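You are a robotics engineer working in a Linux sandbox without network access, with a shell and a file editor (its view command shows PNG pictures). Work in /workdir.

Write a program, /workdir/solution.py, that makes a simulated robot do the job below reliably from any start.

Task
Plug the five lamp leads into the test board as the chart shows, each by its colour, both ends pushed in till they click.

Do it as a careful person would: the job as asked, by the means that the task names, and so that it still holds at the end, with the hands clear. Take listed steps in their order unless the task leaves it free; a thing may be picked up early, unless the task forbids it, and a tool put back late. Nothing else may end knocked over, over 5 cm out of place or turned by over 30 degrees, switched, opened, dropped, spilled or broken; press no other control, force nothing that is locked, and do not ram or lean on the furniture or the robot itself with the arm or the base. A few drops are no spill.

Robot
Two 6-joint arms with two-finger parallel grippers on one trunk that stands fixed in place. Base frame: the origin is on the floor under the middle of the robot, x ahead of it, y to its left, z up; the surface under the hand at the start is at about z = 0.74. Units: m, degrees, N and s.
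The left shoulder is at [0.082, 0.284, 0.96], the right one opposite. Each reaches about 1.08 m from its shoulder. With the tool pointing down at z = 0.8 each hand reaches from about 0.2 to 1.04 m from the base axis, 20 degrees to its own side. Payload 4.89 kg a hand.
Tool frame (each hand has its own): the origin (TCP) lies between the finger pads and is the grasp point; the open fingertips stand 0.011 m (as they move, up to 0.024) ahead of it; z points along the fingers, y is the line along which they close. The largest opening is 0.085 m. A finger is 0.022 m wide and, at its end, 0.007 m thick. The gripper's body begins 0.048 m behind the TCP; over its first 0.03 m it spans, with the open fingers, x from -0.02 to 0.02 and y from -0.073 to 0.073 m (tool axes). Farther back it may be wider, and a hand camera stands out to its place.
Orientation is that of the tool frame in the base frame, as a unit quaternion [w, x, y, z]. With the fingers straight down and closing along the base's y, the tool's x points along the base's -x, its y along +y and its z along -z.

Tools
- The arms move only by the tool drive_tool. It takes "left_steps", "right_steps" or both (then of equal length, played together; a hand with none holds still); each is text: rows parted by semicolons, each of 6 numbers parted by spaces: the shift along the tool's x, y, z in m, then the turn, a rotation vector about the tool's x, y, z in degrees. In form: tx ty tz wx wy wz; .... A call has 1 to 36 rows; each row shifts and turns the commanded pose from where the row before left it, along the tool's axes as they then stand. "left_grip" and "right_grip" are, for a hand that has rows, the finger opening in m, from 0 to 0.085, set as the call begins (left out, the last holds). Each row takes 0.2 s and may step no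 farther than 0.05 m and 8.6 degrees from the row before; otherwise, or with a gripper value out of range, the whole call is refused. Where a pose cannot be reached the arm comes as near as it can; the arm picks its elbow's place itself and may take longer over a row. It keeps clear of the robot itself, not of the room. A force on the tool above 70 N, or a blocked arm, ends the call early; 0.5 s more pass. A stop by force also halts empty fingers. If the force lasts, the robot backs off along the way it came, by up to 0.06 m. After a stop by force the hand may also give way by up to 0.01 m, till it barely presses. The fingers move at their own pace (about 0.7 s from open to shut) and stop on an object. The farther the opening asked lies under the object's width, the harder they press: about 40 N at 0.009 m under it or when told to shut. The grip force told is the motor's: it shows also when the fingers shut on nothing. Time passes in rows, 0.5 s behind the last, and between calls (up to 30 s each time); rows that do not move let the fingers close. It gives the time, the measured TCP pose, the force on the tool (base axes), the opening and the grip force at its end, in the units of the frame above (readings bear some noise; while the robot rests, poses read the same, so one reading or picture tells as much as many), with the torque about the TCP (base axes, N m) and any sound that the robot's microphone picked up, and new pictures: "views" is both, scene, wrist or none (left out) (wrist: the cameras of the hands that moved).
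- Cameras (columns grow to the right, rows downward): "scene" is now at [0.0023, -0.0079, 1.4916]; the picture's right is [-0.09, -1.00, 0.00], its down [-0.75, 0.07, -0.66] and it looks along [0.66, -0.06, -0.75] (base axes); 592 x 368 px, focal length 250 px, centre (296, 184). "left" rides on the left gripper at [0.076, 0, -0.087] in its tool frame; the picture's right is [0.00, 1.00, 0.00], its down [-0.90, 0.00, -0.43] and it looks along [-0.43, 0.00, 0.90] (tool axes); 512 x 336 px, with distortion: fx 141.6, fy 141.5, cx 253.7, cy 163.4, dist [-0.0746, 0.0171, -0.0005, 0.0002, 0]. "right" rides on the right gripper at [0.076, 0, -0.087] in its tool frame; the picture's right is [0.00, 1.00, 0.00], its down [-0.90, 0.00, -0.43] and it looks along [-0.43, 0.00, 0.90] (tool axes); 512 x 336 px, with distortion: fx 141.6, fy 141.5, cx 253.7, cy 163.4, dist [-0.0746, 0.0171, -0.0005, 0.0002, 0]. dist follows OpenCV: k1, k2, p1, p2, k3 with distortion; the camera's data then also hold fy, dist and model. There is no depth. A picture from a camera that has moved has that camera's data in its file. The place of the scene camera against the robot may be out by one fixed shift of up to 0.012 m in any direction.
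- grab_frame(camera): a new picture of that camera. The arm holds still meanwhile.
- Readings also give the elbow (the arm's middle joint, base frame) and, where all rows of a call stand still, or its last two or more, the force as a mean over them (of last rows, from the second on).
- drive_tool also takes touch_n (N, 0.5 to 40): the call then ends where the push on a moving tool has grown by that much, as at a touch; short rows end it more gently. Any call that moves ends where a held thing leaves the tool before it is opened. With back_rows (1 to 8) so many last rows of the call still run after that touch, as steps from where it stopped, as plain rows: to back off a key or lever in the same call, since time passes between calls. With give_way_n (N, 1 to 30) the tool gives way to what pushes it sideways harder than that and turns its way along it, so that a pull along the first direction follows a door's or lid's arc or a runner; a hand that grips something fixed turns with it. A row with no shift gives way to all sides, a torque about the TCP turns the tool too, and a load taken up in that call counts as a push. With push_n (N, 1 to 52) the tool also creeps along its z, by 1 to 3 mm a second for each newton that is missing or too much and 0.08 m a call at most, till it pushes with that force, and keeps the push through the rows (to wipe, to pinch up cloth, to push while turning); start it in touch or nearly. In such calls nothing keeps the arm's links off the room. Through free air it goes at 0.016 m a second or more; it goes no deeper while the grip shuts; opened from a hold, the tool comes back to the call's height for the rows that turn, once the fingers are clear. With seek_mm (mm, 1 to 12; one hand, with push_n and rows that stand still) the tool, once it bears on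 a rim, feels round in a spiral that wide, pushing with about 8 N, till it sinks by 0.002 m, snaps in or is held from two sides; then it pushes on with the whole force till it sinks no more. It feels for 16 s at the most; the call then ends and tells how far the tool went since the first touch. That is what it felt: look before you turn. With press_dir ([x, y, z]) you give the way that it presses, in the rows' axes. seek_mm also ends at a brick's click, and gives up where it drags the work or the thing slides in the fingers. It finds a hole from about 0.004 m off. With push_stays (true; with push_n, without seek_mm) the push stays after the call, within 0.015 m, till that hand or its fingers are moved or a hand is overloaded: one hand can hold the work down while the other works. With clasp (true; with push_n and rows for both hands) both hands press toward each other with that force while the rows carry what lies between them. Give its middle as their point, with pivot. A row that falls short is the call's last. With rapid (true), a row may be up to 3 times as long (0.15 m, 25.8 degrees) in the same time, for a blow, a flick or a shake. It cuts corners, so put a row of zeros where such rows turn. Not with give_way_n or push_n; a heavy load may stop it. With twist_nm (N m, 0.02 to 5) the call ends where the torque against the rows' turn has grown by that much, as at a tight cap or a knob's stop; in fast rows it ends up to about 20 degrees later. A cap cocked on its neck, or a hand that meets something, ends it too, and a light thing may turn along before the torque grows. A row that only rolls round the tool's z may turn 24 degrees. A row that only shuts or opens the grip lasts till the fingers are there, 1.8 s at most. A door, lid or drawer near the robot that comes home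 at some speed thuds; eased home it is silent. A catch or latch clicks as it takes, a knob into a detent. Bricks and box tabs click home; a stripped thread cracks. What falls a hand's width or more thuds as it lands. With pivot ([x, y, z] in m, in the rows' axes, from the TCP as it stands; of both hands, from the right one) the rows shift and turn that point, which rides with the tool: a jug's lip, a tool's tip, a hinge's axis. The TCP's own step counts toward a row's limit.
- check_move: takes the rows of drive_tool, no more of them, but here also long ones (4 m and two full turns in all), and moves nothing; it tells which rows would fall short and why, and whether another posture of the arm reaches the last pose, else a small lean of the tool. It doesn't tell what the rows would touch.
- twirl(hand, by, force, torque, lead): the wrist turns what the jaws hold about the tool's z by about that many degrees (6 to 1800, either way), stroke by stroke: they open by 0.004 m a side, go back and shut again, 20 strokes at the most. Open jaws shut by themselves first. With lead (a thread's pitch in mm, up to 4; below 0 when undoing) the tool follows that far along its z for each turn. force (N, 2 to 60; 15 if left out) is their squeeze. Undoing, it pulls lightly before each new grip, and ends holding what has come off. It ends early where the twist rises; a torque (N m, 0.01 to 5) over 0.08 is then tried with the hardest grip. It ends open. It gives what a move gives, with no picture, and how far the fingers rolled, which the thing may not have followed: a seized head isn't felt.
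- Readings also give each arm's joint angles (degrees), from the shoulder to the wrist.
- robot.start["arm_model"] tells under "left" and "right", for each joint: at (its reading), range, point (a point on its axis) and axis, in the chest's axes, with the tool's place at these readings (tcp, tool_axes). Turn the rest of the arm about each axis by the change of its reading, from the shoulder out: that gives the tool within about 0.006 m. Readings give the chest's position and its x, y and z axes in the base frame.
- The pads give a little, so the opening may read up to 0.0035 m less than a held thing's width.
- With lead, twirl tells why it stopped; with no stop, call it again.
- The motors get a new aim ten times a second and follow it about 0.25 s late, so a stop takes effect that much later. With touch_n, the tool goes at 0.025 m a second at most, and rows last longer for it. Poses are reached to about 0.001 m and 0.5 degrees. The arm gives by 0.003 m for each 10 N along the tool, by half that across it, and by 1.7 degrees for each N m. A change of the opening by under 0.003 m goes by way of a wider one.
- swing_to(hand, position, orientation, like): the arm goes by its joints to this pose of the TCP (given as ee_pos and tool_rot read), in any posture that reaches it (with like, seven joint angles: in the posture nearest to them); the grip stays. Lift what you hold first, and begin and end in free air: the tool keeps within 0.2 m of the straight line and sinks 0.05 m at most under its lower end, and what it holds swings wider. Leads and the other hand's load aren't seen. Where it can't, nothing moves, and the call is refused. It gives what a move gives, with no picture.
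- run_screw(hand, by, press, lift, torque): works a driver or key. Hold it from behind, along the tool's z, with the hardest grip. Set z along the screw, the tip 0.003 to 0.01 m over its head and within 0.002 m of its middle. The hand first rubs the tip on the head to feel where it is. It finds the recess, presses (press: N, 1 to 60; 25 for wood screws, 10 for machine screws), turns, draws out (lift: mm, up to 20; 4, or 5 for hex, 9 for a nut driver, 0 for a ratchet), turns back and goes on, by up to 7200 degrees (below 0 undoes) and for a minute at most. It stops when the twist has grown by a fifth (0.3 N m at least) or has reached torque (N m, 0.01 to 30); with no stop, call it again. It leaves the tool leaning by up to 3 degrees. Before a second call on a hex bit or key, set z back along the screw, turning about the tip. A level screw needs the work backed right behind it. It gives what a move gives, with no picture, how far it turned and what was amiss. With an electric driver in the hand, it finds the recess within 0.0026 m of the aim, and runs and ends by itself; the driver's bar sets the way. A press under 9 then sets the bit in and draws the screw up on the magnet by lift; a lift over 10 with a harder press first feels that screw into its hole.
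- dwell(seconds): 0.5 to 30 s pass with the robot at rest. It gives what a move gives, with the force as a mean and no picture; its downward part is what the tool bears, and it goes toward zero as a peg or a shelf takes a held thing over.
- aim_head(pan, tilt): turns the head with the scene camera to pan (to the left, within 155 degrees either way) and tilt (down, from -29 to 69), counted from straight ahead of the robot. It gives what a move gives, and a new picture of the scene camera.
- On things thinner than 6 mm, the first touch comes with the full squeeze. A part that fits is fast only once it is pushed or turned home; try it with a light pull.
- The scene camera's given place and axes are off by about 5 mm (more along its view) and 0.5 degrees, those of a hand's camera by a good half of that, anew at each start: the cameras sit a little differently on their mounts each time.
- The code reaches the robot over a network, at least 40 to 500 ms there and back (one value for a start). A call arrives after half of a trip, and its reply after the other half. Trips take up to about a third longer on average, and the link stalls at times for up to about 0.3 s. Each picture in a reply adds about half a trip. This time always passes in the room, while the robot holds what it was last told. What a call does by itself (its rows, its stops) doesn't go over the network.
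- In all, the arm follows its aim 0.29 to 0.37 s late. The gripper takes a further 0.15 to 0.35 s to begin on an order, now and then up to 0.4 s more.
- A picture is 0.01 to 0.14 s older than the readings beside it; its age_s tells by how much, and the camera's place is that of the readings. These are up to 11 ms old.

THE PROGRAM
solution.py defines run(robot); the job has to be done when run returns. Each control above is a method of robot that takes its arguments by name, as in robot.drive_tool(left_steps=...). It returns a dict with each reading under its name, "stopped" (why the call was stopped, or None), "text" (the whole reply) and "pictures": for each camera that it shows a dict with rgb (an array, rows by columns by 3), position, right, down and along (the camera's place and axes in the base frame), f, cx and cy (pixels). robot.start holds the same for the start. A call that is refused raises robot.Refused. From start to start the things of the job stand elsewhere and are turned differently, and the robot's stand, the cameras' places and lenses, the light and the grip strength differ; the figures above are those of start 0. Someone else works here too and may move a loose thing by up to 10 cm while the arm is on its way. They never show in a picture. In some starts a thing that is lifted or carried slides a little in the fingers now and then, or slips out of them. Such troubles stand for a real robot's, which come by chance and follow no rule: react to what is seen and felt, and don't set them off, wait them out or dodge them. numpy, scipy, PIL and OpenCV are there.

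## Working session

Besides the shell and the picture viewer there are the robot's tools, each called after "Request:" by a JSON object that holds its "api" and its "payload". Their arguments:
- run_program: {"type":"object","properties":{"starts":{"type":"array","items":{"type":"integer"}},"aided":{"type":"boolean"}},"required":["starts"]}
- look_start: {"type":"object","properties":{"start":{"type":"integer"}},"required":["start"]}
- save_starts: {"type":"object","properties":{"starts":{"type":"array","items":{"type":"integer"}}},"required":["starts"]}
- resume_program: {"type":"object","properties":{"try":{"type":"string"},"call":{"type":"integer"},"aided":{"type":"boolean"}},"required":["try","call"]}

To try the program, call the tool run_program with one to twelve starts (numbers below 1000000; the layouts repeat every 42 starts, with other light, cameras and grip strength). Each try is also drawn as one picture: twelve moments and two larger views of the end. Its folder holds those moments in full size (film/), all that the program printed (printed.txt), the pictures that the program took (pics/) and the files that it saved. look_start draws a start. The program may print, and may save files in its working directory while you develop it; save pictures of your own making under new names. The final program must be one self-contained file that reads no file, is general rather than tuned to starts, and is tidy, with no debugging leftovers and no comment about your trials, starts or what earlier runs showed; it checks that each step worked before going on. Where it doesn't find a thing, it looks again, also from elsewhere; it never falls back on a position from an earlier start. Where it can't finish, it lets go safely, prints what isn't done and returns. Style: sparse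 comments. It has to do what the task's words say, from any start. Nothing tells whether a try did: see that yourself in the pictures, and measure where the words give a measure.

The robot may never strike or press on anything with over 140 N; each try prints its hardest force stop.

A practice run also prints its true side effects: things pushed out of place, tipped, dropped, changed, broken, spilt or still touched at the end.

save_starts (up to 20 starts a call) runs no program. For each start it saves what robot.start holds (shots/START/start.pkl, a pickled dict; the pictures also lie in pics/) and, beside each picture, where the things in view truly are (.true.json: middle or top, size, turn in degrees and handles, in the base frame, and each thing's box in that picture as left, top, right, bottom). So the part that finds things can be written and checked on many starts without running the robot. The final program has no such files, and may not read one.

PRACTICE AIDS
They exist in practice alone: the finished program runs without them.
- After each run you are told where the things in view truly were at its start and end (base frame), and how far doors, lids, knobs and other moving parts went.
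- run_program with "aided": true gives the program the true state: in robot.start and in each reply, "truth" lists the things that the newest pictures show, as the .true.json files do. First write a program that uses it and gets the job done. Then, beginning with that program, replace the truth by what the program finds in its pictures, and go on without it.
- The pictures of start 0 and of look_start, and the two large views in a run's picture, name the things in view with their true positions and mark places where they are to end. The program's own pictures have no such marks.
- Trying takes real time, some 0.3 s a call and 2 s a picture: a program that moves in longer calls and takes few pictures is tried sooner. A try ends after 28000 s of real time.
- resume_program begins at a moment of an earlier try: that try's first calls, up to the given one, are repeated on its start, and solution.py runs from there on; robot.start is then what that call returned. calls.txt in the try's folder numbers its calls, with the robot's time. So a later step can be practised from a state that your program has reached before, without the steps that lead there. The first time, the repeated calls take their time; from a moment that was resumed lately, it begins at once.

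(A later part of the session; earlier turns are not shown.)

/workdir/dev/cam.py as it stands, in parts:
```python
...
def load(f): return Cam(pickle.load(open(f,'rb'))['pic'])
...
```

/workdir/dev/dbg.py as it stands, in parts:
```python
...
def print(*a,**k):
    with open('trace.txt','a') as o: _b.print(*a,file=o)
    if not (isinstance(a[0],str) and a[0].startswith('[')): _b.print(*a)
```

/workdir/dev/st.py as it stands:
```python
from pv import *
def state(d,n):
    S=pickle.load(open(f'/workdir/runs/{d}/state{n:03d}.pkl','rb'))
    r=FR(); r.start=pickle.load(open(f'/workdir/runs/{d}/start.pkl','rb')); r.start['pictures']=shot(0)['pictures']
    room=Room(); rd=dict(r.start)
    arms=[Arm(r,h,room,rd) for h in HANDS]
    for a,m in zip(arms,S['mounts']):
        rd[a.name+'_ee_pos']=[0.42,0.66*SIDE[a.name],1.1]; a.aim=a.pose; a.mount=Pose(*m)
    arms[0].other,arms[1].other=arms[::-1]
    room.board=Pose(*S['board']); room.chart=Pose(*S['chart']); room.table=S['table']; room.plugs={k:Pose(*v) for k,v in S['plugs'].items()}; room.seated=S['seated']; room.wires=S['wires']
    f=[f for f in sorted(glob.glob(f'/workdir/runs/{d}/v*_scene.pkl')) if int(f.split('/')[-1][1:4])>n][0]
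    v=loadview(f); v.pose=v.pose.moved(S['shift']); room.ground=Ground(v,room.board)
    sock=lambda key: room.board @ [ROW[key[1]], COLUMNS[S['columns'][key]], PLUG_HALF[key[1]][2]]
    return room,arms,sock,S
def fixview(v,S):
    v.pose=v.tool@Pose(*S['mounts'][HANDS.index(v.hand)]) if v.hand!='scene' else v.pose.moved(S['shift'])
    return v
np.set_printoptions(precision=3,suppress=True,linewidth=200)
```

```bash
cd /workdir/runs; grep -h "push\|in hand" 015_*/trace.txt | grep -v "push .*snap" | grep -c push;  for d in 015_*; do echo == $d; grep -B2 -A3 "push None\|push  " $d/trace.txt | cut -c1-170 | head -40; done | head -150
```

```text
96
== 015_start1
[165 518 1222 90] gap 0.019 0.019
[171 537 1286 91] in hand ('green', 'holder') 0.632 [-0.0008 -0.      0.    ] 3.523
[174 547 1316 91] push None [0.0003 0.0025 0.0033] [0.5, 0.5, 1.4]  it sank and bears again, or is held from
[175 550 1323 91] push None [ 0.0004  0.0026 -0.0004] [-9.9, 0.9, 33.1] None
[179 561 1350 91] push None [ 0.0009  0.0044 -0.0032] [1.2, -0.1, 1.7]  it sank and bears again, or is held from
[180 564 1356 91] push None [ 0.0009  0.0048 -0.0038] [-9.3, 0.8, 36.5] None
[183 568 1369 91] in hand ('green', 'holder') 0.634 [-0.0006  0.     -0.0034] 0.855
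[186 576 1391 91] push snap [0.0004 0.0012 0.0008] [0.2, 0.3, 1.7]  it sank and bears again, or is held from
[194 602 1435 96] PLAN yellow flat at [-0.177  0.142 -0.033] [-153.    0. -360.] err [ 0.2 -0.1 -1.1] left roll 0 slant 55 cam 1 c0 lean -180 trail 100.0 SEAT
--
[330 1017 2336 128] inspect ('yellow', 'holder') [0.6152 0.5594 0.4444 0.5862 0.2347 0.5805 0.5848 0.5108] -0.392
[332 1023 2348 128] PLAN green holder at [0.06  0.    0.012] [-105.   90. -180.] err [ 0.4 -0.1 -1.2] right roll 0 slant 35 cam 1 c2 lean -60 trail None SEAT
[337 1054 2454 129] push None [-0.0005  0.0012  0.0013] [0.3, -1.8, 7.8] None
[338 1056 2461 129] push None [-0.0004  0.0009  0.001 ] [-6.4, -2.0, 35.4] None
[340 1061 2472 129] snag [ 0.0115 -0.0205  0.0324] [0.3, -0.5, 0.8] : the force on the tool changed by as muc
[351 1107 2541 131] inspect ('black', 'flat') [0.2722 0.6126 0.6175] -1.243
[351 1107 2541 131] inspect ('black', 'holder') [0.2212 0.5625 0.6208] -0.053
== 015_start12
[118 416 909 79] gap 0.019 0.019
[124 440 984 79] in hand ('black', 'holder') 0.677 [ 0.0002 -0.      0.0001] 5.879
[127 453 1022 79] push None [ 0.0022 -0.0038  0.003 ] [-0.1, 0.0, 1.2] : it sank and bears again, or is held fro
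[128 455 1029 79] push None [ 0.0024 -0.0043  0.0017] [-9.8, -2.8, 34.7] None
[132 480 1103 79] push None [ 0.001  -0.0066 -0.0042] [-11.9, -5.4, 10.5] None
[133 483 1109 79] push None [ 0.001  -0.0068 -0.0048] [-20.4, -7.1, 32.8] None
[136 487 1125 80] in hand ('black', 'holder') 0.611 [-0.0018  0.     -0.0052] 5.333
[139 502 1165 80] push None [-0.0003 -0.0013  0.0035] [0.8, 1.2, 2.4] : it sank and bears again, or is held fro
[140 504 1172 80] push None [-0.0002 -0.0016  0.0032] [-10.0, -2.3, 33.8] None
[144 529 1240 80] push None [ 0.0025 -0.0048 -0.004 ] [-0.5, 0.4, 4.4] : it sank and bears again, or is held fro
[145 531 1246 80] push None [ 0.0025 -0.0051 -0.0043] [-11.3, -2.0, 36.8] None
Setback: the black holder plug did not click in.
[160 583 1381 87] PLAN black holder at [-0.113 -0.25  -0.022] [ -98.   34. -360.] err [ 0.7 -0.9 -0.3] right roll 0 slant 35 cam 1 c0 lean -75 trail None SEAT
[162 591 1393 87] hover ('black', 'holder') 0.7 [-0.0004 -0.0003  0.0004]
[165 599 1405 87] gap 0.02 0.019
[171 624 1485 88] in hand ('black', 'holder') 0.579 [-0.0007  0.      0.001 ] 11.571
[174 638 1528 88] push None [ 0.0012 -0.0037  0.0031] [0.3, 0.2, 0.3] : it sank and bears again, or is held fro
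[175 640 1536 88] push snap [ 0.0015 -0.0036 -0.0006] [-9.2, -1.5, 33.9] None
[177 645 1545 88] snag [ 0.0081 -0.0297  0.0255] [0.3, -0.5, 0.4] : the force on the tool changed by as muc
[185 669 1585 95] PLAN green flat at [-0.124  0.271 -0.033] [173.   1.  -0.] err [ 0.1 -0.  -1.4] left roll 0 slant 35 cam 1 c0 lean 180 trail 100.0 SEAT
--
[329 1108 2498 131] gap 0.02 0.019
[335 1133 2555 131] in hand ('red', 'holder') 0.587 [0.0003 0.     0.002 ] 13.146
[338 1149 2592 131] push None [0.0005 0.0053 0.0023] [0.7, -1.2, 1.8]  it sank and bears again, or is held from
[339 1152 2598 131] push None [0.0009 0.0059 0.0009] [-9.7, 4.5, 34.4] None
[343 1166 2630 131] push None [ 0.0017  0.0092 -0.0056] [-1.1, 0.5, 3.4]  it sank and bears again, or is held from
[344 1169 2635 131] push None [ 0.0018  0.0095 -0.0059] [-10.3, 1.8, 35.2] None
[347 1174 2648 132] in hand ('red', 'holder') 0.565 [-0.0022 -0.     -0.0047] 10.101
[350 1188 2679 132] push None [0.0006 0.0021 0.0032] [-1.0, 0.3, 1.2]  it sank and bears again, or is held from
[351 1190 2684 132] push None [0.0007 0.0024 0.0029] [-10.0, 1.1, 34.7] None
[355 1214 2731 132] push None [-0.0004  0.0075 -0.004 ] [16.5, -5.0, -0.4] None
[356 1217 2735 132] push None [-0.0001  0.0077 -0.0045] [10.2, -3.6, 35.0] None
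Setback: the red holder plug did not click in.
[373 1287 2853 136] PLAN red holder at [-0.117 -0.177 -0.02 ] [-149.   42.   -0.] err [-0.3 -0.3 -0.8] right roll 0 slant 35 cam 1 c0 lean 150 trail None SEAT
[375 1296 2862 137] hover ('red', 'holder') 0.687 [-0.0003 -0.0003 -0.0005]
[378 1303 2869 137] gap 0.021 0.019
[385 1340 2951 138] in hand ('red', 'holder') 0.61 [-0.0002  0.      0.0005] 7.766
[388 1355 2985 138] push None [-0.0039  0.0017  0.0015] [0.8, 1.3, 1.4] : it sank and bears again, or is held fro
[389 1358 2991 138] push snap [-0.0023  0.0012 -0.0024] [-3.3, -4.0, 33.5] None
[391 1362 3000 138] snag [-0.0263  0.0149  0.0263] [-0.3, -0.2, 1.2] : the force on the tool changed by as muc
== 015_start14
[69 233 535 55] gap 0.019 0.019
[75 255 599 56] in hand ('blue', 'holder') 0.542 [-0.0037  0.      0.002 ] 12.564
[78 270 642 56] push None [ 0.0041 -0.0018  0.0026] [-1.3, -0.8, 1.5] : it sank and bears again, or is held fro
[79 273 648 56] push None [ 0.0046 -0.0024  0.0018] [-4.5, -1.5, 34.6] None
[83 292 692 56] push None [ 0.0087 -0.0085 -0.0061] [-0.1, 1.2, 1.9] : it sank and bears again, or is held fro
[84 294 698 56] push None [ 0.0091 -0.0087 -0.0066] [-7.7, -3.0, 33.8] None
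[86 297 708 56] in hand ('blue', 'holder') 0.542 [-0.0031  0.     -0.0073] 11.941
Setback: the blue holder plug has slid too far in the fingers.
[100 343 835 65] PLAN blue holder at [-0.074 -0.323 -0.029] [-132.   12. -360.] err [ 0.4  0.7 -0.4] right roll 0 slant 40 cam 1 c0 lean -45 trail None SEAT
--
[153 523 1251 86] gap 0.021 0.019
[159 546 1331 86] in hand ('black', 'holder') 0.6 [-0.0024 -0.      0.0014] 12.679
[162 568 1412 86] push None [-0.0007 -0.0025  0.0003] [-0.4, -0.2, 2.8] : it sank and bears again, or is held fro
[163 571 1422 86] push snap [-0.0009 -0.0016 -0.0036] [-6.9, -1.4, 35.1] None
[165 575 1436 86] snag [ 0.0221 -0.0243  0.0229] [0.3, 0.0, -0.7] : the force on the tool changed by as muc
[174 598 1488 93] PLAN green flat at [-0.146  0.423 -0.033] [ 172.    0. -360.] err [-0.6 -0.4 -1.1] left roll 0 slant 35 cam 1 c0 lean -180 trail 100.0 SEAT
== 015_start19
[128 371 846 80] gap 0.019 0.019
[134 393 923 81] in hand ('black', 'holder') 0.678 [-0.0006 -0.      0.0007] 6.05
[137 405 962 81] push None [ 0.001  -0.0029  0.0039] [-1.1, 0.6, 1.5] : it sank and bears again, or is held fro
[138 408 970 81] push None [ 0.002  -0.0032  0.0006] [-2.5, -2.0, 32.8] None
[142 431 1037 81] push None [ 0.0022 -0.0043 -0.0043] [0.9, -0.3, 7.0] None
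[143 433 1044 81] push None [ 0.0023 -0.0045 -0.0045] [-4.0, -0.2, 35.3] None
[146 437 1057 81] in hand ('black', 'holder') 0.653 [-0.0007 -0.     -0.0069] 5.848
Setback: the black holder plug has slid too far in the fingers.
[159 478 1186 90] PLAN black holder at [-0.108 -0.252 -0.021] [-99.  38.  -0.] err [-0.5 -1.  -0.4] right roll 0 slant 35 cam 1 c0 lean -45 trail None SEAT
--
[164 498 1215 91] gap 0.019 0.019
[170 521 1293 91] in hand ('black', 'holder') 0.673 [-0.0015  0.     -0.0001] 10.714
[173 542 1365 91] push None [-0.0002 -0.0002  0.0019] [-1.4, 4.9, 6.3] None
[174 545 1372 91] push snap [-0.0003 -0.0005 -0.0005] [-7.3, 3.1, 34.8] None
[176 548 1378 91] snag [ 0.0206 -0.0212  0.0269] [-0.2, 0.4, 1.0] : the force on the tool changed by as muc
[185 570 1420 98] PLAN green flat at [-0.059  0.394 -0.032] [-178.    0. -360.] err [-0.7 -0.1 -0.9] left roll 0 slant 35 cam 1 c0 lean -180 trail 90.0 SEAT
--
[260 774 1879 117] gap 0.019 0.019
[266 793 1940 118] in hand ('yellow', 'holder') 0.607 [-0.0019  0.      0.0001] 5.013
[269 807 1979 118] push None [0.0035 0.002  0.0028] [-0.2, 1.0, 2.0]  it sank and bears again, or is held from
[270 809 1985 118] push None [ 0.0039  0.0028 -0.0003] [-1.1, 2.6, 32.2] None
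[274 826 2024 118] push None [ 0.0062  0.0058 -0.0045] [-0.5, -0.5, 2.1]  it sank and bears again, or is held from
[275 828 2029 118] push None [ 0.0064  0.006  -0.0048] [-7.1, 2.9, 35.6] None
[278 832 2040 118] in hand ('yellow', 'holder') 0.518 [-0.0016  0.     -0.0067] 7.942
Setback: the yellow holder plug has slid too far in the fingers.
[291 868 2129 122] PLAN yellow holder at [-0.039  0.273 -0.031] [141.   0.   0.] err [ 2.1 -0.3 -1.7] left roll 0 slant 35 cam 1 c0 lean 45 trail None SEAT
--
[296 880 2157 122] gap 0.019 0.019
[302 900 2215 123] in hand ('yellow', 'holder') 0.61 [-0.0017 -0.     -0.0028] 10.054
[305 913 2251 123] push None [0.0013 0.0021 0.0035] [0.6, 0.5, 1.1]  it sank and bears again, or is held from
[306 915 2258 123] push None [0.0018 0.0023 0.0014] [-4.0, 3.5, 35.4] None
[310 934 2307 123] push None [ 0.0038  0.0044 -0.0047] [-1.7, 1.0, 1.4]  it sank and bears again, or is held from
[311 936 2313 123] push None [ 0.0042  0.0044 -0.005 ] [-6.8, 0.9, 35.2] None
[314 940 2324 123] in hand ('yellow', 'holder') 0.571 [-0.0006 -0.     -0.0061] 11.183
Setback: the yellow holder plug has slid too far in the fingers.
[341 1007 2460 136] PLAN yellow holder at [ 0.005  0.218 -0.026] [144.  17.   0.] err [-0.2  0.7 -0.8] left roll 0 slant 45 cam 1 c0 lean 60 trail None SEAT
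--
[394 1153 2719 146] gap 0.021 0.019
[400 1176 2766 147] in hand ('red', 'holder') 0.658 [-0.0007  0.      0.0002] 8.624
[403 1190 2792 147] push None [0.0029 0.0034 0.0019] [-0.7, -0.5, 1.3]  it sank and bears again, or is held from
== 015_start2
[70 221 508 59] gap 0.019 0.019
[76 241 574 59] in hand ('blue', 'holder') 0.503 [-0.0002 -0.      0.0009] 3.02
[79 250 598 59] push None [ 0.0018 -0.002   0.0033] [-1.4, 0.3, 3.7] : it sank and bears again, or is held fro
[80 252 604 59] push snap [ 0.0012 -0.0012 -0.0017] [-9.5, 1.2, 31.8] None
[82 256 612 59] snag [ 0.013  -0.0219  0.0309] [0.5, -1.3, 2.7] : the force on the tool changed by as muc
[84 262 623 59] snag [0.   0.   0.02] [0.5, -0.2, -1.8] : the force on the tool changed by as muc
--
[125 371 876 76] gap 0.02 0.019
[131 393 949 76] in hand ('black', 'holder') 0.604 [-0.0024  0.     -0.0003] 6.882
[134 401 977 76] push None [ 0.0012 -0.0018  0.0016] [-0.8, 0.6, 2.6] : it sank and bears again, or is held fro
[135 403 985 76] push snap [ 0.0014 -0.0015 -0.0017] [-8.1, 0.8, 35.6] None
[137 407 993 76] snag [ 0.0146 -0.0251  0.0275] [-0.4, 0.3, 0.6] : the force on the tool changed by as muc
[168 483 1149 106] PLAN green flat at [-0.138 -0.011 -0.029] [-104.   18. -357.] err [ 0.6  0.  -0.5] left roll 0 slant 45 cam 1 c0 lean 180 trail 90.0 SEAT
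--
[198 573 1334 114] gap 0.02 0.019
[204 591 1394 114] in hand ('green', 'holder') 0.598 [-0.     -0.     -0.0008] 8.1
[207 598 1414 114] push None [0.0019 0.0028 0.0029] [-0.8, 0.6, 1.9]  it sank and bears again, or is held from
[208 601 1421 114] push snap [ 0.0017  0.0025 -0.0012] [-9.8, 1.2, 34.8] None
[210 604 1428 114] snag [0.0159 0.0268 0.025 ] [0.4, -0.6, 0.2]  the force on the tool changed by as much
[213 612 1443 114] snag [0.   0.   0.02] [-1.0, -0.2, -1.9]  the force on the tool changed by as much
--
[252 710 1658 125] gap 0.019 0.019
[258 728 1723 125] in hand ('yellow', 'holder') 0.556 [-0.0016  0.      0.0015] 7.93
[261 740 1758 125] push None [0.0019 0.0022 0.0029] [-0.8, 0.4, 1.6]  it sank and bears again, or is held from
[262 742 1765 125] push None [ 0.0021  0.0021 -0.0017] [-8.9, 1.1, 33.1] None
[266 765 1825 125] push None [ 0.0018  0.004  -0.0048] [7.3, -4.5, 6.2] None
[267 768 1830 125] push None [ 0.0019  0.0042 -0.005 ] [-0.1, -1.6, 33.8] None
[270 771 1842 125] in hand ('yellow', 'holder') 0.579 [-0.0012  0.     -0.0036] 7.796
[273 781 1866 125] push None [0.0007 0.0008 0.0015] [-0.2, -0.7, 1.7]  it sank and bears again, or is held from
[274 783 1871 125] push None [0.0008 0.0011 0.0012] [-9.9, 4.0, 35.2] None
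[278 794 1894 125] push None [ 0.0022  0.0037 -0.0045] [0.0, 0.0, 2.2]  it sank and bears again, or is held from
[279 796 1899 125] push None [ 0.0024  0.004  -0.0047] [-6.9, -0.1, 34.0] None
```

```bash
cd /workdir/dev; cat x2.py; cat t28.py t29.py; for d in ../runs/017_*; do echo == $d; cut -c1-150 $d/trace.txt | grep -v "hover\|gap" | head -24; done
```

```text
class Done(BaseException): pass
def _ph(self,plan):
    arm,key,grasp=plan.arm,plan.key,plan.grasp; robot=self.robot; h=arm.name
    S=plan.seat@[0,0,0.012]; end=plan.seat@grasp.held
    nm=key[0]+{'holder':' holder plug','flat':' banded flat plug'}[key[1]]
    def show(tag,r):
        lean=unit(level(-end.R[:,2])); d=(arm.pose.p-end.p)*1000
        print('[',tag,'lean %.1f z %.1f'%(d@lean,d[2]),'sl %.1f'%(np.degrees(np.arccos(-arm.pose.R[2,2]))-grasp.slant),'F',r.get(h+'_mean force') or r[h+'_force'],r.get('heard') or '',(r['stopped'] or '')[28:45],r[h+'_grip_force'])
        return r
    def truth():
        r=robot.grab_frame(camera=h); print('[     ',[(t['centre'][2],t.get('tilt')) for t in r['truth'] if t['name']==nm])
    def seek(n=20,w=5):
        return show('seek',arm.call('0 0 0 0 0 0; 0 0 0 0 0 0',push_n=n,seek_mm=w,press_dir=[float(v) for v in arm.aim.R.T@-UP]))
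    def rocked(P,a):
        T=turn(P.R[:,1],a*grasp.camera); return Pose(S+T@(P.p-S),T@P.R)
    def pull():
        P=arm.pose
        for k in range(1,12):
            r=show('pull %d'%k,arm.drive([P.moved(0.001*k*UP)],rest=3))
            if k in (2,4,6): truth()
            if k>4 and abs(r[h+'_mean force'][2])<0.8: break
        truth()
        arm.drive([arm.aim.moved(0.015*UP),end.moved(0.03*UP)],step=0.006)
    def place(err):
        truth()
        arm.approach(rocked(end,err).moved((NOSE[key[1]]+0.004)*UP),0.01*UP,touch_n=10); truth()
    print('[ ====',key,grasp.slant,grasp.camera,h)
    for err in ([0] if key[1]=='flat' else [(-10,10,0),(10,-10,0),(-13,-7,0),(0,-10,7)][int(self.room.board.p[1]*1e4)%4]):
        print('[ -- err',err); place(err); r=seek(); truth()
        if not r.get('heard') and (arm.pose.p-end.p)[2]<0.0075:
            P=arm.aim
            for a in (4,8,12,-4,-8):
                r=show('rock %d'%a,arm.drive([rocked(P,a).moved(-0.005*UP)],step=0.003,spin=2,rest=2)); truth()
                if r.get('heard'): break
            show('relax',arm.drive([arm.pose],rest=2)); truth()
        pull()
    if key[1]=='holder': raise Done()
    place(0); seek(); self.finish(plan)
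Job.push_home=_ph
_r2=run
def run(robot):
    try: _r2(robot)
    except Done: print('done')
from st import *
from t24 import inhand
R=inhand(sorted(glob.glob('/workdir/runs/015_*')))
rows=[]
for r in R:
    if r['k']>1 or not r['t'] or r['t'].get('tilt',0)>30: continue
    key=r['key']; v=r['v']; g=Grasp(key[1],r['roll'],r['slant'],r['cam'],0,0.003*(r['c']>=6 and r['c'] in (6,10)),0.008)
    cl=Clues(v); E=v.tool@g.held.inv(); lean=unit(level(-v.tool.R[:,2]))
    x=grid(np.arange(-0.009,0.0091,0.0005),np.arange(-0.009,0.0091,0.0005))
    s=cl.likeness(key,E.p+x[:,:1]*lean+x[:,1:]*UP,np.tile(E.R,(len(x),1,1)))
    dd=np.array(r['t']['centre'])-E@[0,0,NOSE[key[1]]/2]
    rows.append((key[1],r['cam'],dd@lean,dd[2],x,s,r['t'].get('tilt',0)))
pickle.dump(rows,open('ih2.pk','wb'))
for kind in ('flat','holder'):
  for cam in (1,-1):
    Q=[q for q in rows if q[0]==kind and q[1]==cam]
    if not Q: continue
    T=np.array([q[2:4] for q in Q])*1e3
    print(kind,cam,len(Q),'true mean',T.mean(0),'sd',T.std(0),'max',np.abs(T).max(0))
    for w in (0.003,0.01,0.02,0.04):
        Es=np.array([q[4][np.argmax(q[5]-w*norm(q[4]/0.0025))] for q in Q])*1e3
        print('   w',w,'err mean',(Es-T).mean(0),'sd',(Es-T).std(0),'max',np.abs(Es-T).max(0))
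import json,glob,numpy as np,itertools,cv2
C=("red","yellow","green","blue","black"); BGR=dict(red=(0,0,220),yellow=(0,190,220),green=(60,160,0),blue=(220,80,0),black=(0,0,0))
ims=[]
for s in range(42):
    t=json.load(open(f'/workdir/shots/{s}/pics/000_scene.true.json'))
    t=t if isinstance(t,list) else t.get('things',t); T={x['name']:x for x in t}
    try: L={c:(np.array(T[c+' banded flat plug']['centre']),np.array(T[c+' holder plug']['centre'])) for c in C}
    except KeyError as e: print(s,'missing',e); continue
    o=[]
    for a,b in itertools.combinations(C,2):
        ta=np.linspace(-0.05,1.05,111); A=L[a][0]+ta[:,None]*(L[a][1]-L[a][0]); B=L[b][0]+ta[:,None]*(L[b][1]-L[b][0])
        D=np.linalg.norm((A[:,None]-B)[...,:2],axis=2); i,j=np.unravel_index(D.argmin(),D.shape)
        if D.min()<0.016: o.append('%s(%.2f,z%.0f)/%s(%.2f,z%.0f) d%.0f'%(a,ta[i],T[a+' lamp lead']['top_z']*1e3-740,b,ta[j],T[b+' lamp lead']['top_z']*1e3-740,D.min()*1e3))
    print(s,' ; '.join(o))
    B=np.mean([x['centre'] for x in t if 'socket' in x['name']] or [[0.74,0,0]],0)
    im=np.full((150,230,3),235,np.uint8); px=lambda p:(int(115-(p[1]-B[1])*230),int(90-(p[0]-B[0])*230))
    cv2.rectangle(im,px([B[0]+.1,B[1]+.16]),px([B[0]-.1,B[1]-.16]),(150,150,150),1)
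    for c in C:
        cv2.line(im,px(L[c][0]),px(L[c][1]),BGR[c],1,16); cv2.circle(im,px(L[c][1]),3,BGR[c],-1,16); cv2.circle(im,px(L[c][0]),3,BGR[c],1,16)
    cv2.putText(im,str(s),(100,20),0,0.5,(255,0,255),1); im[-1]=0; im[:,-1]=0; ims.append(im)
while len(ims)%6: ims.append(ims[0]*0)
cv2.imwrite('m.png',np.vstack([np.hstack(ims[i:i+6]) for i in range(0,len(ims),6)]))
== ../runs/017_start14
[40 140 176 48] PLAN blue flat at [-0.152 -0.159 -0.033] [179.   0.  -0.] err [-0.2 -0.2 -1.1] right roll 0 slant 55 cam 1 c0 lean -180 trail -100.0 S
[ ==== ('blue', 'flat') 55 1 right
[ -- err 0
[      [(0.829, 3)]
[      [(0.802, 3)]
[ seek lean 1.8 z -2.7 sl 3.6 F [-0.22, -0.18, 7.28] snap ): it sank and be 29.4
[      [(0.787, 0)]
[ pull 1 lean 1.9 z -2.7 sl 3.6 F [0.16, 0.0, 0.09]   29.2
[ pull 2 lean 1.8 z -2.6 sl 3.4 F [-0.63, 0.33, -3.58]   28.2
[      [(0.787, 0)]
[ pull 3 lean 1.7 z -1.4 sl 3.2 F [-1.31, -0.09, -8.87]   28.3
[ pull 4 lean 1.7 z -0.0 sl 3.2 F [-1.86, 0.13, -8.57]   28.7
[      [(0.79, 0)]
[ pull 5 lean 1.6 z 0.2 sl 3.2 F [-1.93, 0.34, -8.67]   29.1
[ pull 6 lean 1.6 z 3.3 sl 3.4 F [-2.13, -0.09, -4.26]   28.8
[      [(0.793, 0)]
[ pull 7 lean 1.6 z 3.5 sl 3.2 F [-3.4, -0.46, -4.05]   28.5
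[ pull 8 lean 1.8 z 5.3 sl 3.6 F [-1.38, 0.04, -1.88] pop  28.8
[ pull 9 lean 1.7 z 6.2 sl 3.4 F [-2.65, 0.03, -0.74]   28.7
[      [(0.796, 0)]
[      [(0.818, 4)]
[      [(0.802, 3)]
[ seek lean 2.1 z -2.8 sl 3.7 F [-1.42, 0.18, 7.39] snap ): it sank and be 29.1
[85 249 298 59] PLAN blue holder at [-0.047 -0.313 -0.029] [-141.   10.   -0.] err [ 0.4 -0.3 -0.8] right roll 0 slant 35 cam 1 c0 lean -45 trail None
== ../runs/017_start2
[39 126 177 47] PLAN blue flat at [-0.156 -0.125 -0.033] [ 165.    1. -360.] err [-0.2  0.3 -0.6] right roll 0 slant 50 cam 1 c0 lean -180 trail -100.
[ ==== ('blue', 'flat') 50 1 right
[ -- err 0
[      [(0.826, 23)]
[      [(0.801, 23)]
[ seek lean 0.2 z -0.8 sl 0.6 F [0.34, -0.23, 7.14]  ): the held thing 23.6
[      [(0.788, 89)]
[ rock 4 lean -1.5 z -2.2 sl -3.3 F [-0.93, -1.02, 6.17]   24.1
[      [(0.788, 89)]
[ rock 8 lean -3.3 z -1.7 sl -7.1 F [-0.18, 0.1, 6.26]   23.4
[      [(0.788, 89)]
[ rock 12 lean -5.1 z -1.1 sl -11.5 F [-0.23, 0.49, 3.13]   23.7
[      [(0.788, 89)]
[ rock -4 lean 1.6 z -3.7 sl 5.0 F [2.18, 0.19, 7.39]   23.5
[      [(0.788, 89)]
[ rock -8 lean 3.2 z -4.8 sl 9.3 F [1.0, -0.34, 9.62]   23.3
[      [(0.788, 89)]
[ relax lean 3.2 z -4.7 sl 9.3 F [0.0, -0.17, 0.69]   23.5
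[      [(0.788, 89)]
[ pull 1 lean 3.1 z -4.0 sl 9.3 F [0.34, -0.13, -0.15]   23.7
[ pull 2 lean 3.0 z -2.5 sl 9.3 F [0.06, 0.04, -0.15]   23.4
[      [(0.788, 89)]
[ pull 3 lean 3.1 z -1.8 sl 9.3 F [0.07, -0.22, 0.38]   23.8
[ pull 4 lean 3.5 z -0.8 sl 9.3 F [-0.31, -0.07, -0.17]   23.5
== ../runs/017_start29
[40 126 174 49] PLAN blue flat at [-0.167 -0.336 -0.033] [-163.    2. -360.] err [-0.2  0.1 -0.3] right roll 0 slant 35 cam 1 c0 lean -180 trail -90.0
[ ==== ('blue', 'flat') 35 1 right
[ -- err 0
[      [(0.827, 2)]
[      [(0.801, 2)]
[ seek lean 1.9 z -0.8 sl 2.6 F [-1.26, 0.06, 7.59] snap ): it sank and be 30.1
[      [(0.787, 0)]
[ pull 1 lean 1.8 z -0.7 sl 2.6 F [-0.22, 0.38, -2.58]   29.8
[ pull 2 lean 1.7 z -0.7 sl 2.3 F [-0.86, 0.43, -6.55]   30.3
[      [(0.787, 0)]
[ pull 3 lean 1.7 z 0.2 sl 2.3 F [-1.95, 0.16, -7.8]   29.6
[ pull 4 lean 1.7 z 0.2 sl 2.3 F [-2.16, 0.16, -8.17]   30.1
[      [(0.788, 0)]
[ pull 5 lean 1.6 z 1.1 sl 2.3 F [-2.02, 0.02, -8.09]   29.7
[ pull 6 lean 1.8 z 2.3 sl 2.3 F [-2.46, 0.34, -8.02]   29.6
[      [(0.79, 0)]
[ pull 7 lean 1.9 z 5.1 sl 2.5 F [-2.8, 0.08, -5.48]   30.2
[ pull 8 lean 1.8 z 8.3 sl 2.7 F [-3.17, -0.12, -0.53] pop  29.6
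[      [(0.796, 0)]
[      [(0.817, 2)]
[      [(0.801, 2)]
[ seek lean 2.1 z -0.7 sl 2.7 F [-1.05, -0.64, 7.43] snap ): it sank and be 29.4
[84 216 280 61] PLAN blue holder at [-0.    -0.309 -0.026] [-107.   22. -360.] err [-0.2  0.4 -0.2] right roll 0 slant 35 cam 1 c0 lean -45 trail None
[ ==== ('blue', 'holder') 35 1 right
== ../runs/017_start39
[41 135 190 51] PLAN blue flat at [-0.135 -0.187 -0.033] [ 161.    0. -360.] err [ 0.1  0.1 -0.4] right roll 0 slant 90 cam 1 c0 lean -20 trail 339.97
[62 190 252 62] PLAN blue flat at [-0.139 -0.438 -0.032] [158.   3.  -0.] err [ 0.6 -0.1 -1. ] right roll 0 slant 35 cam 1 c0 lean 180 trail -100.0 SE
[ ==== ('blue', 'flat') 35 1 right
[ -- err 0
[      [(0.828, 1)]
[      [(0.803, 1)]
[ seek lean -0.8 z -1.5 sl 1.7 F [-0.5, -0.23, 7.57] snap ): it sank and be 30.8
[      [(0.787, 2)]
[ pull 1 lean -0.9 z -1.5 sl 1.6 F [0.15, 0.35, -2.48]   31.2
[ pull 2 lean -0.9 z -1.4 sl 1.5 F [-0.81, -2.54, -5.97]   30.9
[      [(0.787, 2)]
[ pull 3 lean -1.1 z -1.3 sl 1.2 F [-3.21, -0.18, -7.74]   30.8
[ pull 4 lean -0.9 z -0.8 sl 1.3 F [-1.71, -2.25, -7.84]   31.0
[      [(0.788, 2)]
[ pull 5 lean -0.8 z 0.0 sl 1.4 F [-2.1, -0.05, -7.87]   30.9
[ pull 6 lean -0.9 z 1.2 sl 1.4 F [-2.46, 0.11, -7.7]   30.3
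[      [(0.79, 2)]
[ pull 7 lean -1.0 z 2.2 sl 1.4 F [-2.41, -0.13, -7.97]   30.4
[ pull 8 lean -0.7 z 6.3 sl 1.7 F [-3.34, 1.79, -1.99]   30.9
[ pull 9 lean -0.6 z 7.9 sl 1.8 F [-1.4, 0.25, 0.67] pop  30.2
[      [(0.796, 2)]
[      [(0.818, 0)]
[      [(0.802, 0)]
[ seek lean 0.2 z -1.5 sl 2.6 F [-0.18, -0.26, 7.41] snap ): it sank and be 30.3
== ../runs/017_start41
[40 134 167 47] PLAN blue flat at [-0.162 -0.205 -0.033] [ 164.    1. -360.] err [-0.1 -0.1 -0.5] right roll 0 slant 50 cam 1 c0 lean -180 trail -100.
[ ==== ('blue', 'flat') 50 1 right
[ -- err 0
[      [(0.827, 5)]
[      [(0.801, 5)]
[ seek lean 0.4 z -0.7 sl 3.7 F [-0.78, -0.03, 8.19] snap ): it sank and be 34.0
[      [(0.787, 1)]
[ pull 1 lean 0.2 z -0.5 sl 3.4 F [-0.21, 0.16, -2.67]   32.9
[ pull 2 lean -0.0 z -0.3 sl 3.0 F [-2.8, 0.06, -5.71]   33.5
[      [(0.787, 2)]
[ pull 3 lean -0.1 z 1.1 sl 3.0 F [-1.87, 0.4, -8.08]   34.0
[ pull 4 lean -0.3 z 2.1 sl 3.0 F [-2.31, 0.35, -8.42]   33.6
[      [(0.79, 1)]
[ pull 5 lean -0.3 z 2.1 sl 3.1 F [-1.85, 0.41, -8.1]   34.1
[ pull 6 lean -0.0 z 3.6 sl 3.0 F [-1.7, 0.41, -8.24]   33.8
[      [(0.791, 1)]
[ pull 7 lean -0.0 z 7.3 sl 3.5 F [-1.61, 0.05, -0.28] pop  33.9
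[      [(0.795, 1)]
[      [(0.816, 5)]
[      [(0.8, 5)]
[ seek lean 0.3 z -0.5 sl 3.3 F [-0.77, -0.34, 7.75] snap ): it sank and be 33.5
[83 233 281 58] PLAN blue holder at [-0.042 -0.315 -0.024] [-118.   28.   -0.] err [ 0.6  0.2 -0.1] right roll -15 slant 35 cam 1 c0 lean -45 trail No
[ ==== ('blue', 'holder') 35 1 right
[ -- err 0
== ../runs/017_start6
[39 132 187 49] PLAN blue flat at [-0.102 -0.251 -0.032] [-179.    4. -360.] err [ 0.3  0.1 -1.2] right roll 0 slant 35 cam 1 c0 lean -180 trail -100.
[ ==== ('blue', 'flat') 35 1 right
[ -- err 0
[      [(0.828, 3)]
[      [(0.801, 3)]
[ seek lean -0.2 z -1.6 sl 2.5 F [-0.67, -0.75, 7.81] snap ): it sank and be 29.2
[      [(0.787, 0)]
[ pull 1 lean -0.3 z -1.5 sl 2.2 F [0.09, -0.08, -2.31]   29.1
[ pull 2 lean -0.5 z -1.4 sl 2.0 F [-1.08, 0.35, -6.27]   29.1
[      [(0.787, 1)]
[ pull 3 lean -0.6 z -0.7 sl 1.8 F [-1.86, 0.03, -8.28]   29.1
[ pull 4 lean -0.6 z -0.7 sl 1.8 F [-1.88, -0.04, -7.96]   28.8
[      [(0.788, 1)]
[ pull 5 lean -0.5 z 1.0 sl 1.8 F [-2.08, 0.13, -8.28]   29.1
[ pull 6 lean -0.7 z 1.9 sl 1.8 F [-2.39, 0.13, -7.97]   29.0
[      [(0.79, 1)]
[ pull 7 lean -0.5 z 5.1 sl 2.1 F [-3.21, 0.17, -3.61]   29.2
[ pull 8 lean -0.6 z 7.5 sl 2.2 F [-3.39, 0.05, -0.54] pop  28.9
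[      [(0.796, 0)]
[      [(0.817, 3)]
[      [(0.802, 3)]
[ seek lean -0.2 z -1.8 sl 2.6 F [0.07, -0.49, 7.43] snap ): it sank and be 29.4
[83 231 299 59] PLAN blue holder at [-0.005 -0.295 -0.029] [-123.    3.   -0.] err [-0.6 -0.5 -0.7] right roll 0 slant 35 cam 1 c0 lean -45 trail None
[ ==== ('blue', 'holder') 35 1 right
```

```bash
cd /workdir/dev; for d in ../runs/017_* ../runs/016_*; do echo == $d; awk '/====.*holder/{f=1} f' $d/trace.txt | grep -v "pull" | cut -c1-120 | tr '\n' '|' | sed 's/\[      \[(/(/g; s/|\[ /|/g; s/: it sank and be//g; s/F \[[^]]*, \([-0-9.]*\)\]/F\1/g; s/|-- err/\n-- err/g'; echo; done
```

```text
== ../runs/017_start14
[ ==== ('blue', 'holder') 35 1 right
-- err -13|(0.826, 6)]|(0.802, 18)]|seek lean 13.2 z -0.4 sl 18.7 F9.18  ) 29.0|(0.792, 23)]|rock 4 lean 11.8 z 1.1 sl 15.7 F13.23   28.8|(0.792, 20)]|rock 8 lean 9.5 z 2.4 sl 11.7 F13.66   28.7|(0.792, 16)]|rock 12 lean 7.4 z 4.0 sl 7.7 F13.77   28.7|(0.792, 12)]|rock -4 lean 14.2 z -2.8 sl 23.9 F17.55   29.1|(0.791, 24)]|rock -8 lean 15.9 z -4.7 sl 27.4 F18.55   29.0|(0.791, 28)]|relax lean 15.7 z -4.5 sl 27.3 F5.21   29.0|(0.791, 27)]|(0.794, 27)]|(0.795, 27)]|(0.796, 27)]
-- err -7|(0.816, 0)]|(0.803, 7)]|seek lean 5.8 z 1.7 sl 9.3 F7.24  ) 28.8|(0.79, 8)]|rock 4 lean 3.6 z 2.4 sl 5.7 F10.42   28.9|(0.79, 4)]|rock 8 lean 0.9 z 1.0 sl 1.5 F6.47   28.6|(0.788, 0)]|rock 12 lean -1.3 z 1.4 sl -2.3 F6.07 snap  28.8|(0.787, 4)]|relax lean -1.2 z 1.4 sl -2.1 F3.11   28.7|(0.787, 4)]|(0.787, 3)]|(0.788, 3)]|(0.791, 3)]|(0.797, 3)]
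-- err 0|(0.815, 1)]|(0.801, 1)]|seek lean 1.4 z -0.9 sl 2.2 F6.99 snap ) 28.9|(0.786, 0)]|(0.786, 0)]|(0.787, 0)]|(0.79, 0)]|(0.795, 0)]|done|
== ../runs/017_start2
[ ==== ('blue', 'holder') 35 1 right
-- err 0|(0.823, 1)]|(0.802, 1)]|seek lean 1.1 z -0.6 sl 1.8 F7.37 snap ) 32.7|(0.786, 2)]|(0.786, 2)]|(0.788, 2)]|(0.792, 2)]|(0.796, 2)]
-- err -10|(0.815, 1)]|(0.802, 11)]|seek lean 8.0 z 0.2 sl 14.7 F9.1  ) 33.1|(0.791, 13)]|rock 4 lean 6.1 z 1.3 sl 11.5 F12.17   33.3|(0.791, 10)]|rock 8 lean 3.9 z 1.9 sl 7.8 F10.54   32.8|(0.791, 6)]|rock 12 lean 1.4 z 2.4 sl 3.5 F8.41   32.5|(0.79, 2)]|rock -4 lean 8.2 z -4.2 sl 18.9 F7.73   32.8|(0.788, 12)]|rock -8 lean 9.0 z -5.6 sl 23.1 F7.21   32.6|(0.788, 13)]|relax lean 8.8 z -5.4 sl 23.0 F0.32   33.4|(0.788, 12)]|(0.788, 11)]|(0.789, 11)]|(0.789, 10)]|(0.796, 11)]
-- err 7|(0.816, 12)]|(0.802, 19)]|seek lean -8.7 z 6.4 sl -5.9 F7.84  ) 32.5|(0.792, 18)]|rock 4 lean -10.9 z 6.5 sl -9.5 F10.57   32.8|(0.792, 21)]|rock 8 lean -12.9 z 6.8 sl -13.6 F9.69   32.9|(0.791, 24)]|rock 12 lean -15.2 z 6.9 sl -17.6 F12.52   32.6|(0.791, 28)]|rock -4 lean -5.6 z 5.6 sl -1.7 F12.62   32.6|(0.792, 12)]|rock -8 lean -3.2 z 4.4 sl 2.0 F10.51   32.5|(0.792, 8)]|relax lean -3.2 z 4.4 sl 1.9 F3.12   33.8|(0.792, 9)]|(0.792, 9)]|(0.796, 8)]|(0.797, 9)]|done|
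== ../runs/017_start29
[ ==== ('blue', 'holder') 35 1 right
-- err -13|(0.824, 6)]|(0.8, 8)]|seek lean 8.3 z 0.7 sl 16.5 F8.82  ) 30.1|(0.79, 9)]|rock 4 lean 6.4 z 1.6 sl 13.2 F14.0   30.1|(0.789, 6)]|rock 8 lean 3.9 z 0.9 sl 9.4 F8.51   30.0|(0.788, 3)]|rock 12 lean 1.1 z 1.3 sl 5.1 F5.39 snap  30.0|(0.787, 3)]|relax lean 1.1 z 1.3 sl 5.1 F0.04   30.0|(0.787, 3)]|(0.787, 3)]|(0.788, 3)]|(0.792, 3)]|(0.797, 2)]
-- err -7|(0.814, 6)]|(0.801, 2)]|seek lean 4.3 z -0.8 sl 9.8 F7.28 snap ) 29.8|(0.786, 3)]|(0.787, 3)]|(0.788, 3)]|(0.79, 3)]|(0.796, 3)]
-- err 0|(0.814, 7)]|(0.8, 7)]|seek lean 1.3 z 1.0 sl 1.4 F6.6 snap ) 30.1|(0.786, 1)]|(0.786, 1)]|(0.788, 1)]|(0.792, 1)]|(0.796, 1)]|done|
== ../runs/017_start39
[ ==== ('blue', 'holder') 35 1 right
-- err -10|(0.827, 2)]|(0.801, 12)]|seek lean 7.6 z 1.3 sl 14.2 F8.85  ) 30.8|(0.792, 15)]|rock 4 lean 5.5 z 2.7 sl 10.8 F14.26   31.2|(0.792, 12)]|rock 8 lean 3.3 z 2.9 sl 6.8 F12.5   31.0|(0.791, 8)]|rock 12 lean 0.4 z 3.3 sl 2.6 F7.87   30.9|(0.791, 4)]|rock -4 lean 8.0 z -1.7 sl 18.3 F10.73   31.3|(0.79, 15)]|rock -8 lean 9.3 z -3.2 sl 22.6 F10.31   30.6|(0.79, 16)]|relax lean 8.8 z -2.7 sl 22.4 F1.19   30.7|(0.791, 15)]|(0.792, 14)]|(0.795, 14)]|(0.796, 14)]|(0.797, 14)]
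-- err 10|(0.817, 8)]|(0.802, 18)]|seek lean -8.3 z 6.6 sl -7.5 F8.74  ) 30.6|(0.792, 13)]|rock 4 lean -10.0 z 6.8 sl -11.3 F12.43   31.0|(0.792, 16)]|rock 8 lean -12.2 z 7.3 sl -15.3 F10.56   31.1|(0.792, 17)]|rock 12 lean -13.9 z 7.3 sl -19.7 F13.44   30.9|(0.792, 18)]|rock -4 lean -3.6 z 4.1 sl -3.9 F7.68   30.5|(0.791, 3)]|rock -8 lean -1.2 z 2.5 sl -0.1 F5.75   30.9|(0.79, 1)]|relax lean -1.1 z 2.5 sl -0.0 F2.92   31.3|(0.79, 2)]|(0.79, 1)]|(0.793, 1)]|(0.796, 1)]|(0.796, 1)]
-- err 0|(0.817, 1)]|(0.803, 1)]|seek lean -0.6 z -1.8 sl 0.7 F6.55 snap ) 30.7|(0.786, 2)]|(0.786, 2)]|(0.787, 2)]|(0.788, 2)]|(0.796, 2)]|done|
== ../runs/017_start41
[ ==== ('blue', 'holder') 35 1 right
-- err 0|(0.821, 6)]|(0.798, 6)]|seek lean 1.3 z 3.7 sl 3.2 F8.07 snap ) 34.3|(0.786, 1)]|(0.786, 1)]|(0.788, 1)]|(0.789, 1)]|(0.796, 1)]
-- err -10|(0.811, 4)]|(0.797, 5)]|seek lean 4.7 z 1.3 sl 11.4 F7.57 snap ) 34.2|(0.786, 3)]|(0.786, 2)]|(0.788, 3)]|(0.792, 3)]|(0.796, 3)]
-- err 7|(0.812, 9)]|(0.799, 15)]|seek lean -6.3 z 11.2 sl -5.0 F7.87  ) 33.6|(0.792, 12)]|(0.793, 12)]|(0.795, 12)]|(0.797, 12)]|done|
== ../runs/017_start6
[ ==== ('blue', 'holder') 35 1 right
-- err 0|(0.825, 1)]|(0.8, 1)]|seek lean 2.1 z -0.4 sl 2.4 F7.32 snap ) 29.2|(0.786, 2)]|(0.786, 2)]|(0.787, 2)]|(0.789, 2)]|(0.793, 2)]
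-- err -10|(0.816, 0)]|(0.803, 10)]|seek lean 7.1 z 1.8 sl 11.3 F6.69  ) 28.8|(0.791, 9)]|rock 4 lean 4.9 z 2.3 sl 7.8 F11.56   28.6|(0.791, 6)]|rock 8 lean 2.6 z 2.8 sl 4.1 F9.67   29.1|(0.79, 2)]|rock 12 lean 0.1 z 2.3 sl -0.1 F3.83   28.3|(0.788, 2)]|rock -4 lean 7.8 z -3.4 sl 15.5 F5.93   29.2|(0.788, 10)]|rock -8 lean 8.7 z -4.5 sl 19.7 F9.96   29.0|(0.788, 11)]|relax lean 8.7 z -4.4 sl 19.5 F3.09   28.6|(0.788, 11)]|(0.788, 10)]|(0.788, 10)]|(0.788, 9)]|(0.799, 9)]
-- err 7|(0.816, 10)]|(0.801, 17)]|seek lean -4.3 z 5.8 sl -3.4 F9.08  ) 28.6|(0.791, 11)]|rock 4 lean -6.2 z 6.4 sl -7.1 F10.56   28.6|(0.791, 13)]|rock 8 lean -7.9 z 6.9 sl -11.2 F10.17   29.2|(0.791, 14)]|rock 12 lean -9.1 z 7.4 sl -15.4 F10.22   29.6|(0.791, 15)]|rock -4 lean 1.0 z 3.4 sl -0.2 F7.38   28.6|(0.79, 1)]|rock -8 lean 3.5 z 2.0 sl 3.8 F5.41   28.9|(0.79, 4)]|relax lean 3.3 z 2.2 sl 3.5 F0.79   28.5|(0.79, 4)]|(0.791, 4)]|(0.793, 4)]|(0.795, 4)]|done|
== ../runs/016_start14
awk: fatal: cannot open file `../runs/016_start14/trace.txt' for reading: No such file or directory
```

```bash
cd /workdir/dev; cat t24.py | head -30; cat > t36.py <<'E'
import pickle,numpy as np
rows=pickle.load(open('ih2.pk','rb'))
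for kind in ('flat','holder'):
  for cam in (1,-1):
    Q=[q for q in rows if q[0]==kind and q[1]==cam]
    if not Q: continue
    M=[];E=[]
    for q in Q:
        k=np.abs(q[4][:,0])<1e-6; z=q[4][k,1]; s=q[5][k]; i=np.argmax(s-0.01*np.abs(z)/0.0025); M.append(s[i]); E.append((z[i]-q[3])*1e3)
    print(kind,cam,len(Q),np.sort(M).round(2)[:8],np.sort(E).round(1)[[0,1,-2,-1] if len(E)>3 else slice(None)],np.sort([q[3]*1e3 for q in Q]).round(1))
E
python t36.py
```

```text
from st import *
import re
def inhand(dirs):
    out=[]
    for d in dirs:
        d=d.split('/')[-1]
        L=open(f'/workdir/runs/{d}/trace.txt').read().split('\n'); plan=None
        S=pickle.load(open(sorted(glob.glob(f'/workdir/runs/{d}/state*.pkl'))[0],'rb'))
        for i,l in enumerate(L):
            m=re.search(r'PLAN (\w+) (\w+) .* (left|right) roll (\S+) slant (\d+) cam (\S+) c(\d+)',l)
            if m: plan=m.groups(); k=0
            m=re.match(r'\[(\d+) .*in hand .*\] (\S+)$',l)
            if m:
                n=int(m.group(1)); v=fixview(loadview(glob.glob(f'/workdir/runs/{d}/v{n:03d}_*.pkl')[0]),S)
                key=plan[:2]; t=v.truth.get(key[0]+NAME[key[1]]); k+=1
                c=int(plan[6])-(7 if plan[5]=='-1' else 0)-(4 if key[1]=='flat' and int(plan[3])%180 else 0)
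                out.append(dict(d=d,n=n,v=v,key=key,t=t,roll=int(plan[3]),slant=int(plan[4]),cam=int(plan[5]),c=c,k=k,est=float(m.group(2)),next=L[i+1],S=S))
    return out
if __name__=='__main__':
    R=inhand(sorted(glob.glob('/workdir/runs/015_*')))
    pickle.dump([{k:x for k,x in r.items() if k!='v'} for r in R],open('inhand.pk','wb'))
    for kind in ('holder','flat'):
      for r in R:
        if r['key'][1]!=kind or r['k']>1 or not r['t']: continue
        g=Grasp(kind,r['roll'],r['slant'],r['cam'],0,0,0.008); E=r['v'].tool@g.held.inv()
        e=r['v'].tool.R.T@(np.array(r['t']['centre'])-E@[0,0,NOSE[kind]/2])
        lean=unit(level(-r['v'].tool.R[:,2])); dd=np.array(r['t']['centre'])-E@[0,0,NOSE[kind]/2]
        m=re.search(r'push (\S+) \[(.*?)\]',r['next']); off=np.array(m.group(2).split(),float) if m else np.zeros(3)
        print(r['d'][9:],r['n'],r['key'][0],r['slant'],r['cam'],r['c'],'est %.1f true %s'%(r['est'],r['t'].get('tilt')),'d_lean %.1f dz %.1f'%(dd@lean*1e3,dd[2]*1e3),m and m.group(1),'off %.1f'%(off@lean*1e3))
flat 1 61 [0.48 0.54 0.56 0.56 0.56 0.56 0.57 0.57] [-1.9 -1.8  0.4  0.4] [-6.5 -1.4 -1.2 -1.2 -0.9 -0.7 -0.4 -0.2 -0.2 -0.1 -0.1 -0.1 -0.1 -0.1
 -0.1 -0.1 -0.   0.   0.   0.1  0.1  0.1  0.1  0.2  0.2  0.2  0.2  0.4
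  0.4  0.4  0.4  0.5  0.6  0.6  0.6  0.6  0.6  0.7  0.7  0.8  0.8  0.9
  1.   1.   1.   1.1  1.2  1.2  1.3  1.3  1.5  1.5  1.5  1.6  1.6  1.7
  1.8  1.8  2.   2.1  2.3]
holder 1 66 [0.49 0.5  0.51 0.51 0.51 0.52 0.53 0.53] [-1.3 -1.2  1.1  2.4] [-2.9 -2.  -1.5 -1.4 -1.4 -1.1 -1.  -1.  -0.8 -0.7 -0.6 -0.5 -0.5 -0.5
 -0.5 -0.4 -0.4 -0.4 -0.3 -0.2 -0.2 -0.2 -0.1  0.   0.   0.1  0.1  0.1
  0.3  0.3  0.3  0.3  0.4  0.4  0.4  0.5  0.5  0.5  0.5  0.6  0.6  0.6
  0.7  0.7  0.8  0.9  0.9  1.   1.   1.1  1.2  1.2  1.2  1.2  1.3  1.3
  1.3  1.3  1.4  1.5  1.7  2.   2.1  2.6  3.9  4.4]
holder -1 4 [0.45 0.48 0.48 0.54] [-9.7 -3.3  3.2  3.7] [-0.2  0.7  2.3  3.3]
```

```bash
cd /workdir/runs; cat 01[1-7]_*/log.txt | grep drive_tool | sed -E 's/.*J \[[^]]*\]//' | sed -E 's/TEXT.*//; s/[0-9.]+/N/g' | awk '{print $NF}' | sort | uniq -c | sort -rn | head -20; cat 01[1-7]_*/log.txt | grep drive_tool | sed -E 's/.*J \[[^]]*\]//' | sed -E 's/TEXT.*//; s/[0-9.]+/N/g' | cut -c1-230| sort | uniq -c | sort -rn | head -30; grep -l "pop" 01[1-5]_*/log.txt
```

```text
   6461   
    198 snap
     52 one
     49 got
     21 pop
      2 thud
   6461   
     95  stopped in row N (right hand): it sank and bears again, or is held from two sides; the commanded pose is now the measured one snap
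     89  stopped in row N (left hand): it sank and bears again, or is held from two sides; the commanded pose is now the measured one snap
     26  stopped in row N (right hand): the force on the tool changed by as much as was asked; the commanded pose now lies on the row's line, as far along as the tool got 
     26  stopped in row N (left hand): it sank and bears again, or is held from two sides; the commanded pose is now the measured one 
     24  stopped in row N (right hand): it sank and bears again, or is held from two sides; the commanded pose is now the measured one 
     23  stopped in row N (left hand): the force on the tool changed by as much as was asked; the commanded pose now lies on the row's line, as far along as the tool got 
     21   pop
     14   snap
      2  stopped in row N (right hand): the held thing left the tool; the commanded pose is now the measured one 
      1  stopped in row N (right hand): the held thing left the tool; the commanded pose is now the measured one thud
      1  stopped in row N (left hand): the held thing left the tool; the commanded pose is now the measured one thud
015_start1/log.txt
015_start2/log.txt
015_start29/log.txt
015_start5/log.txt
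015_start9/log.txt
```

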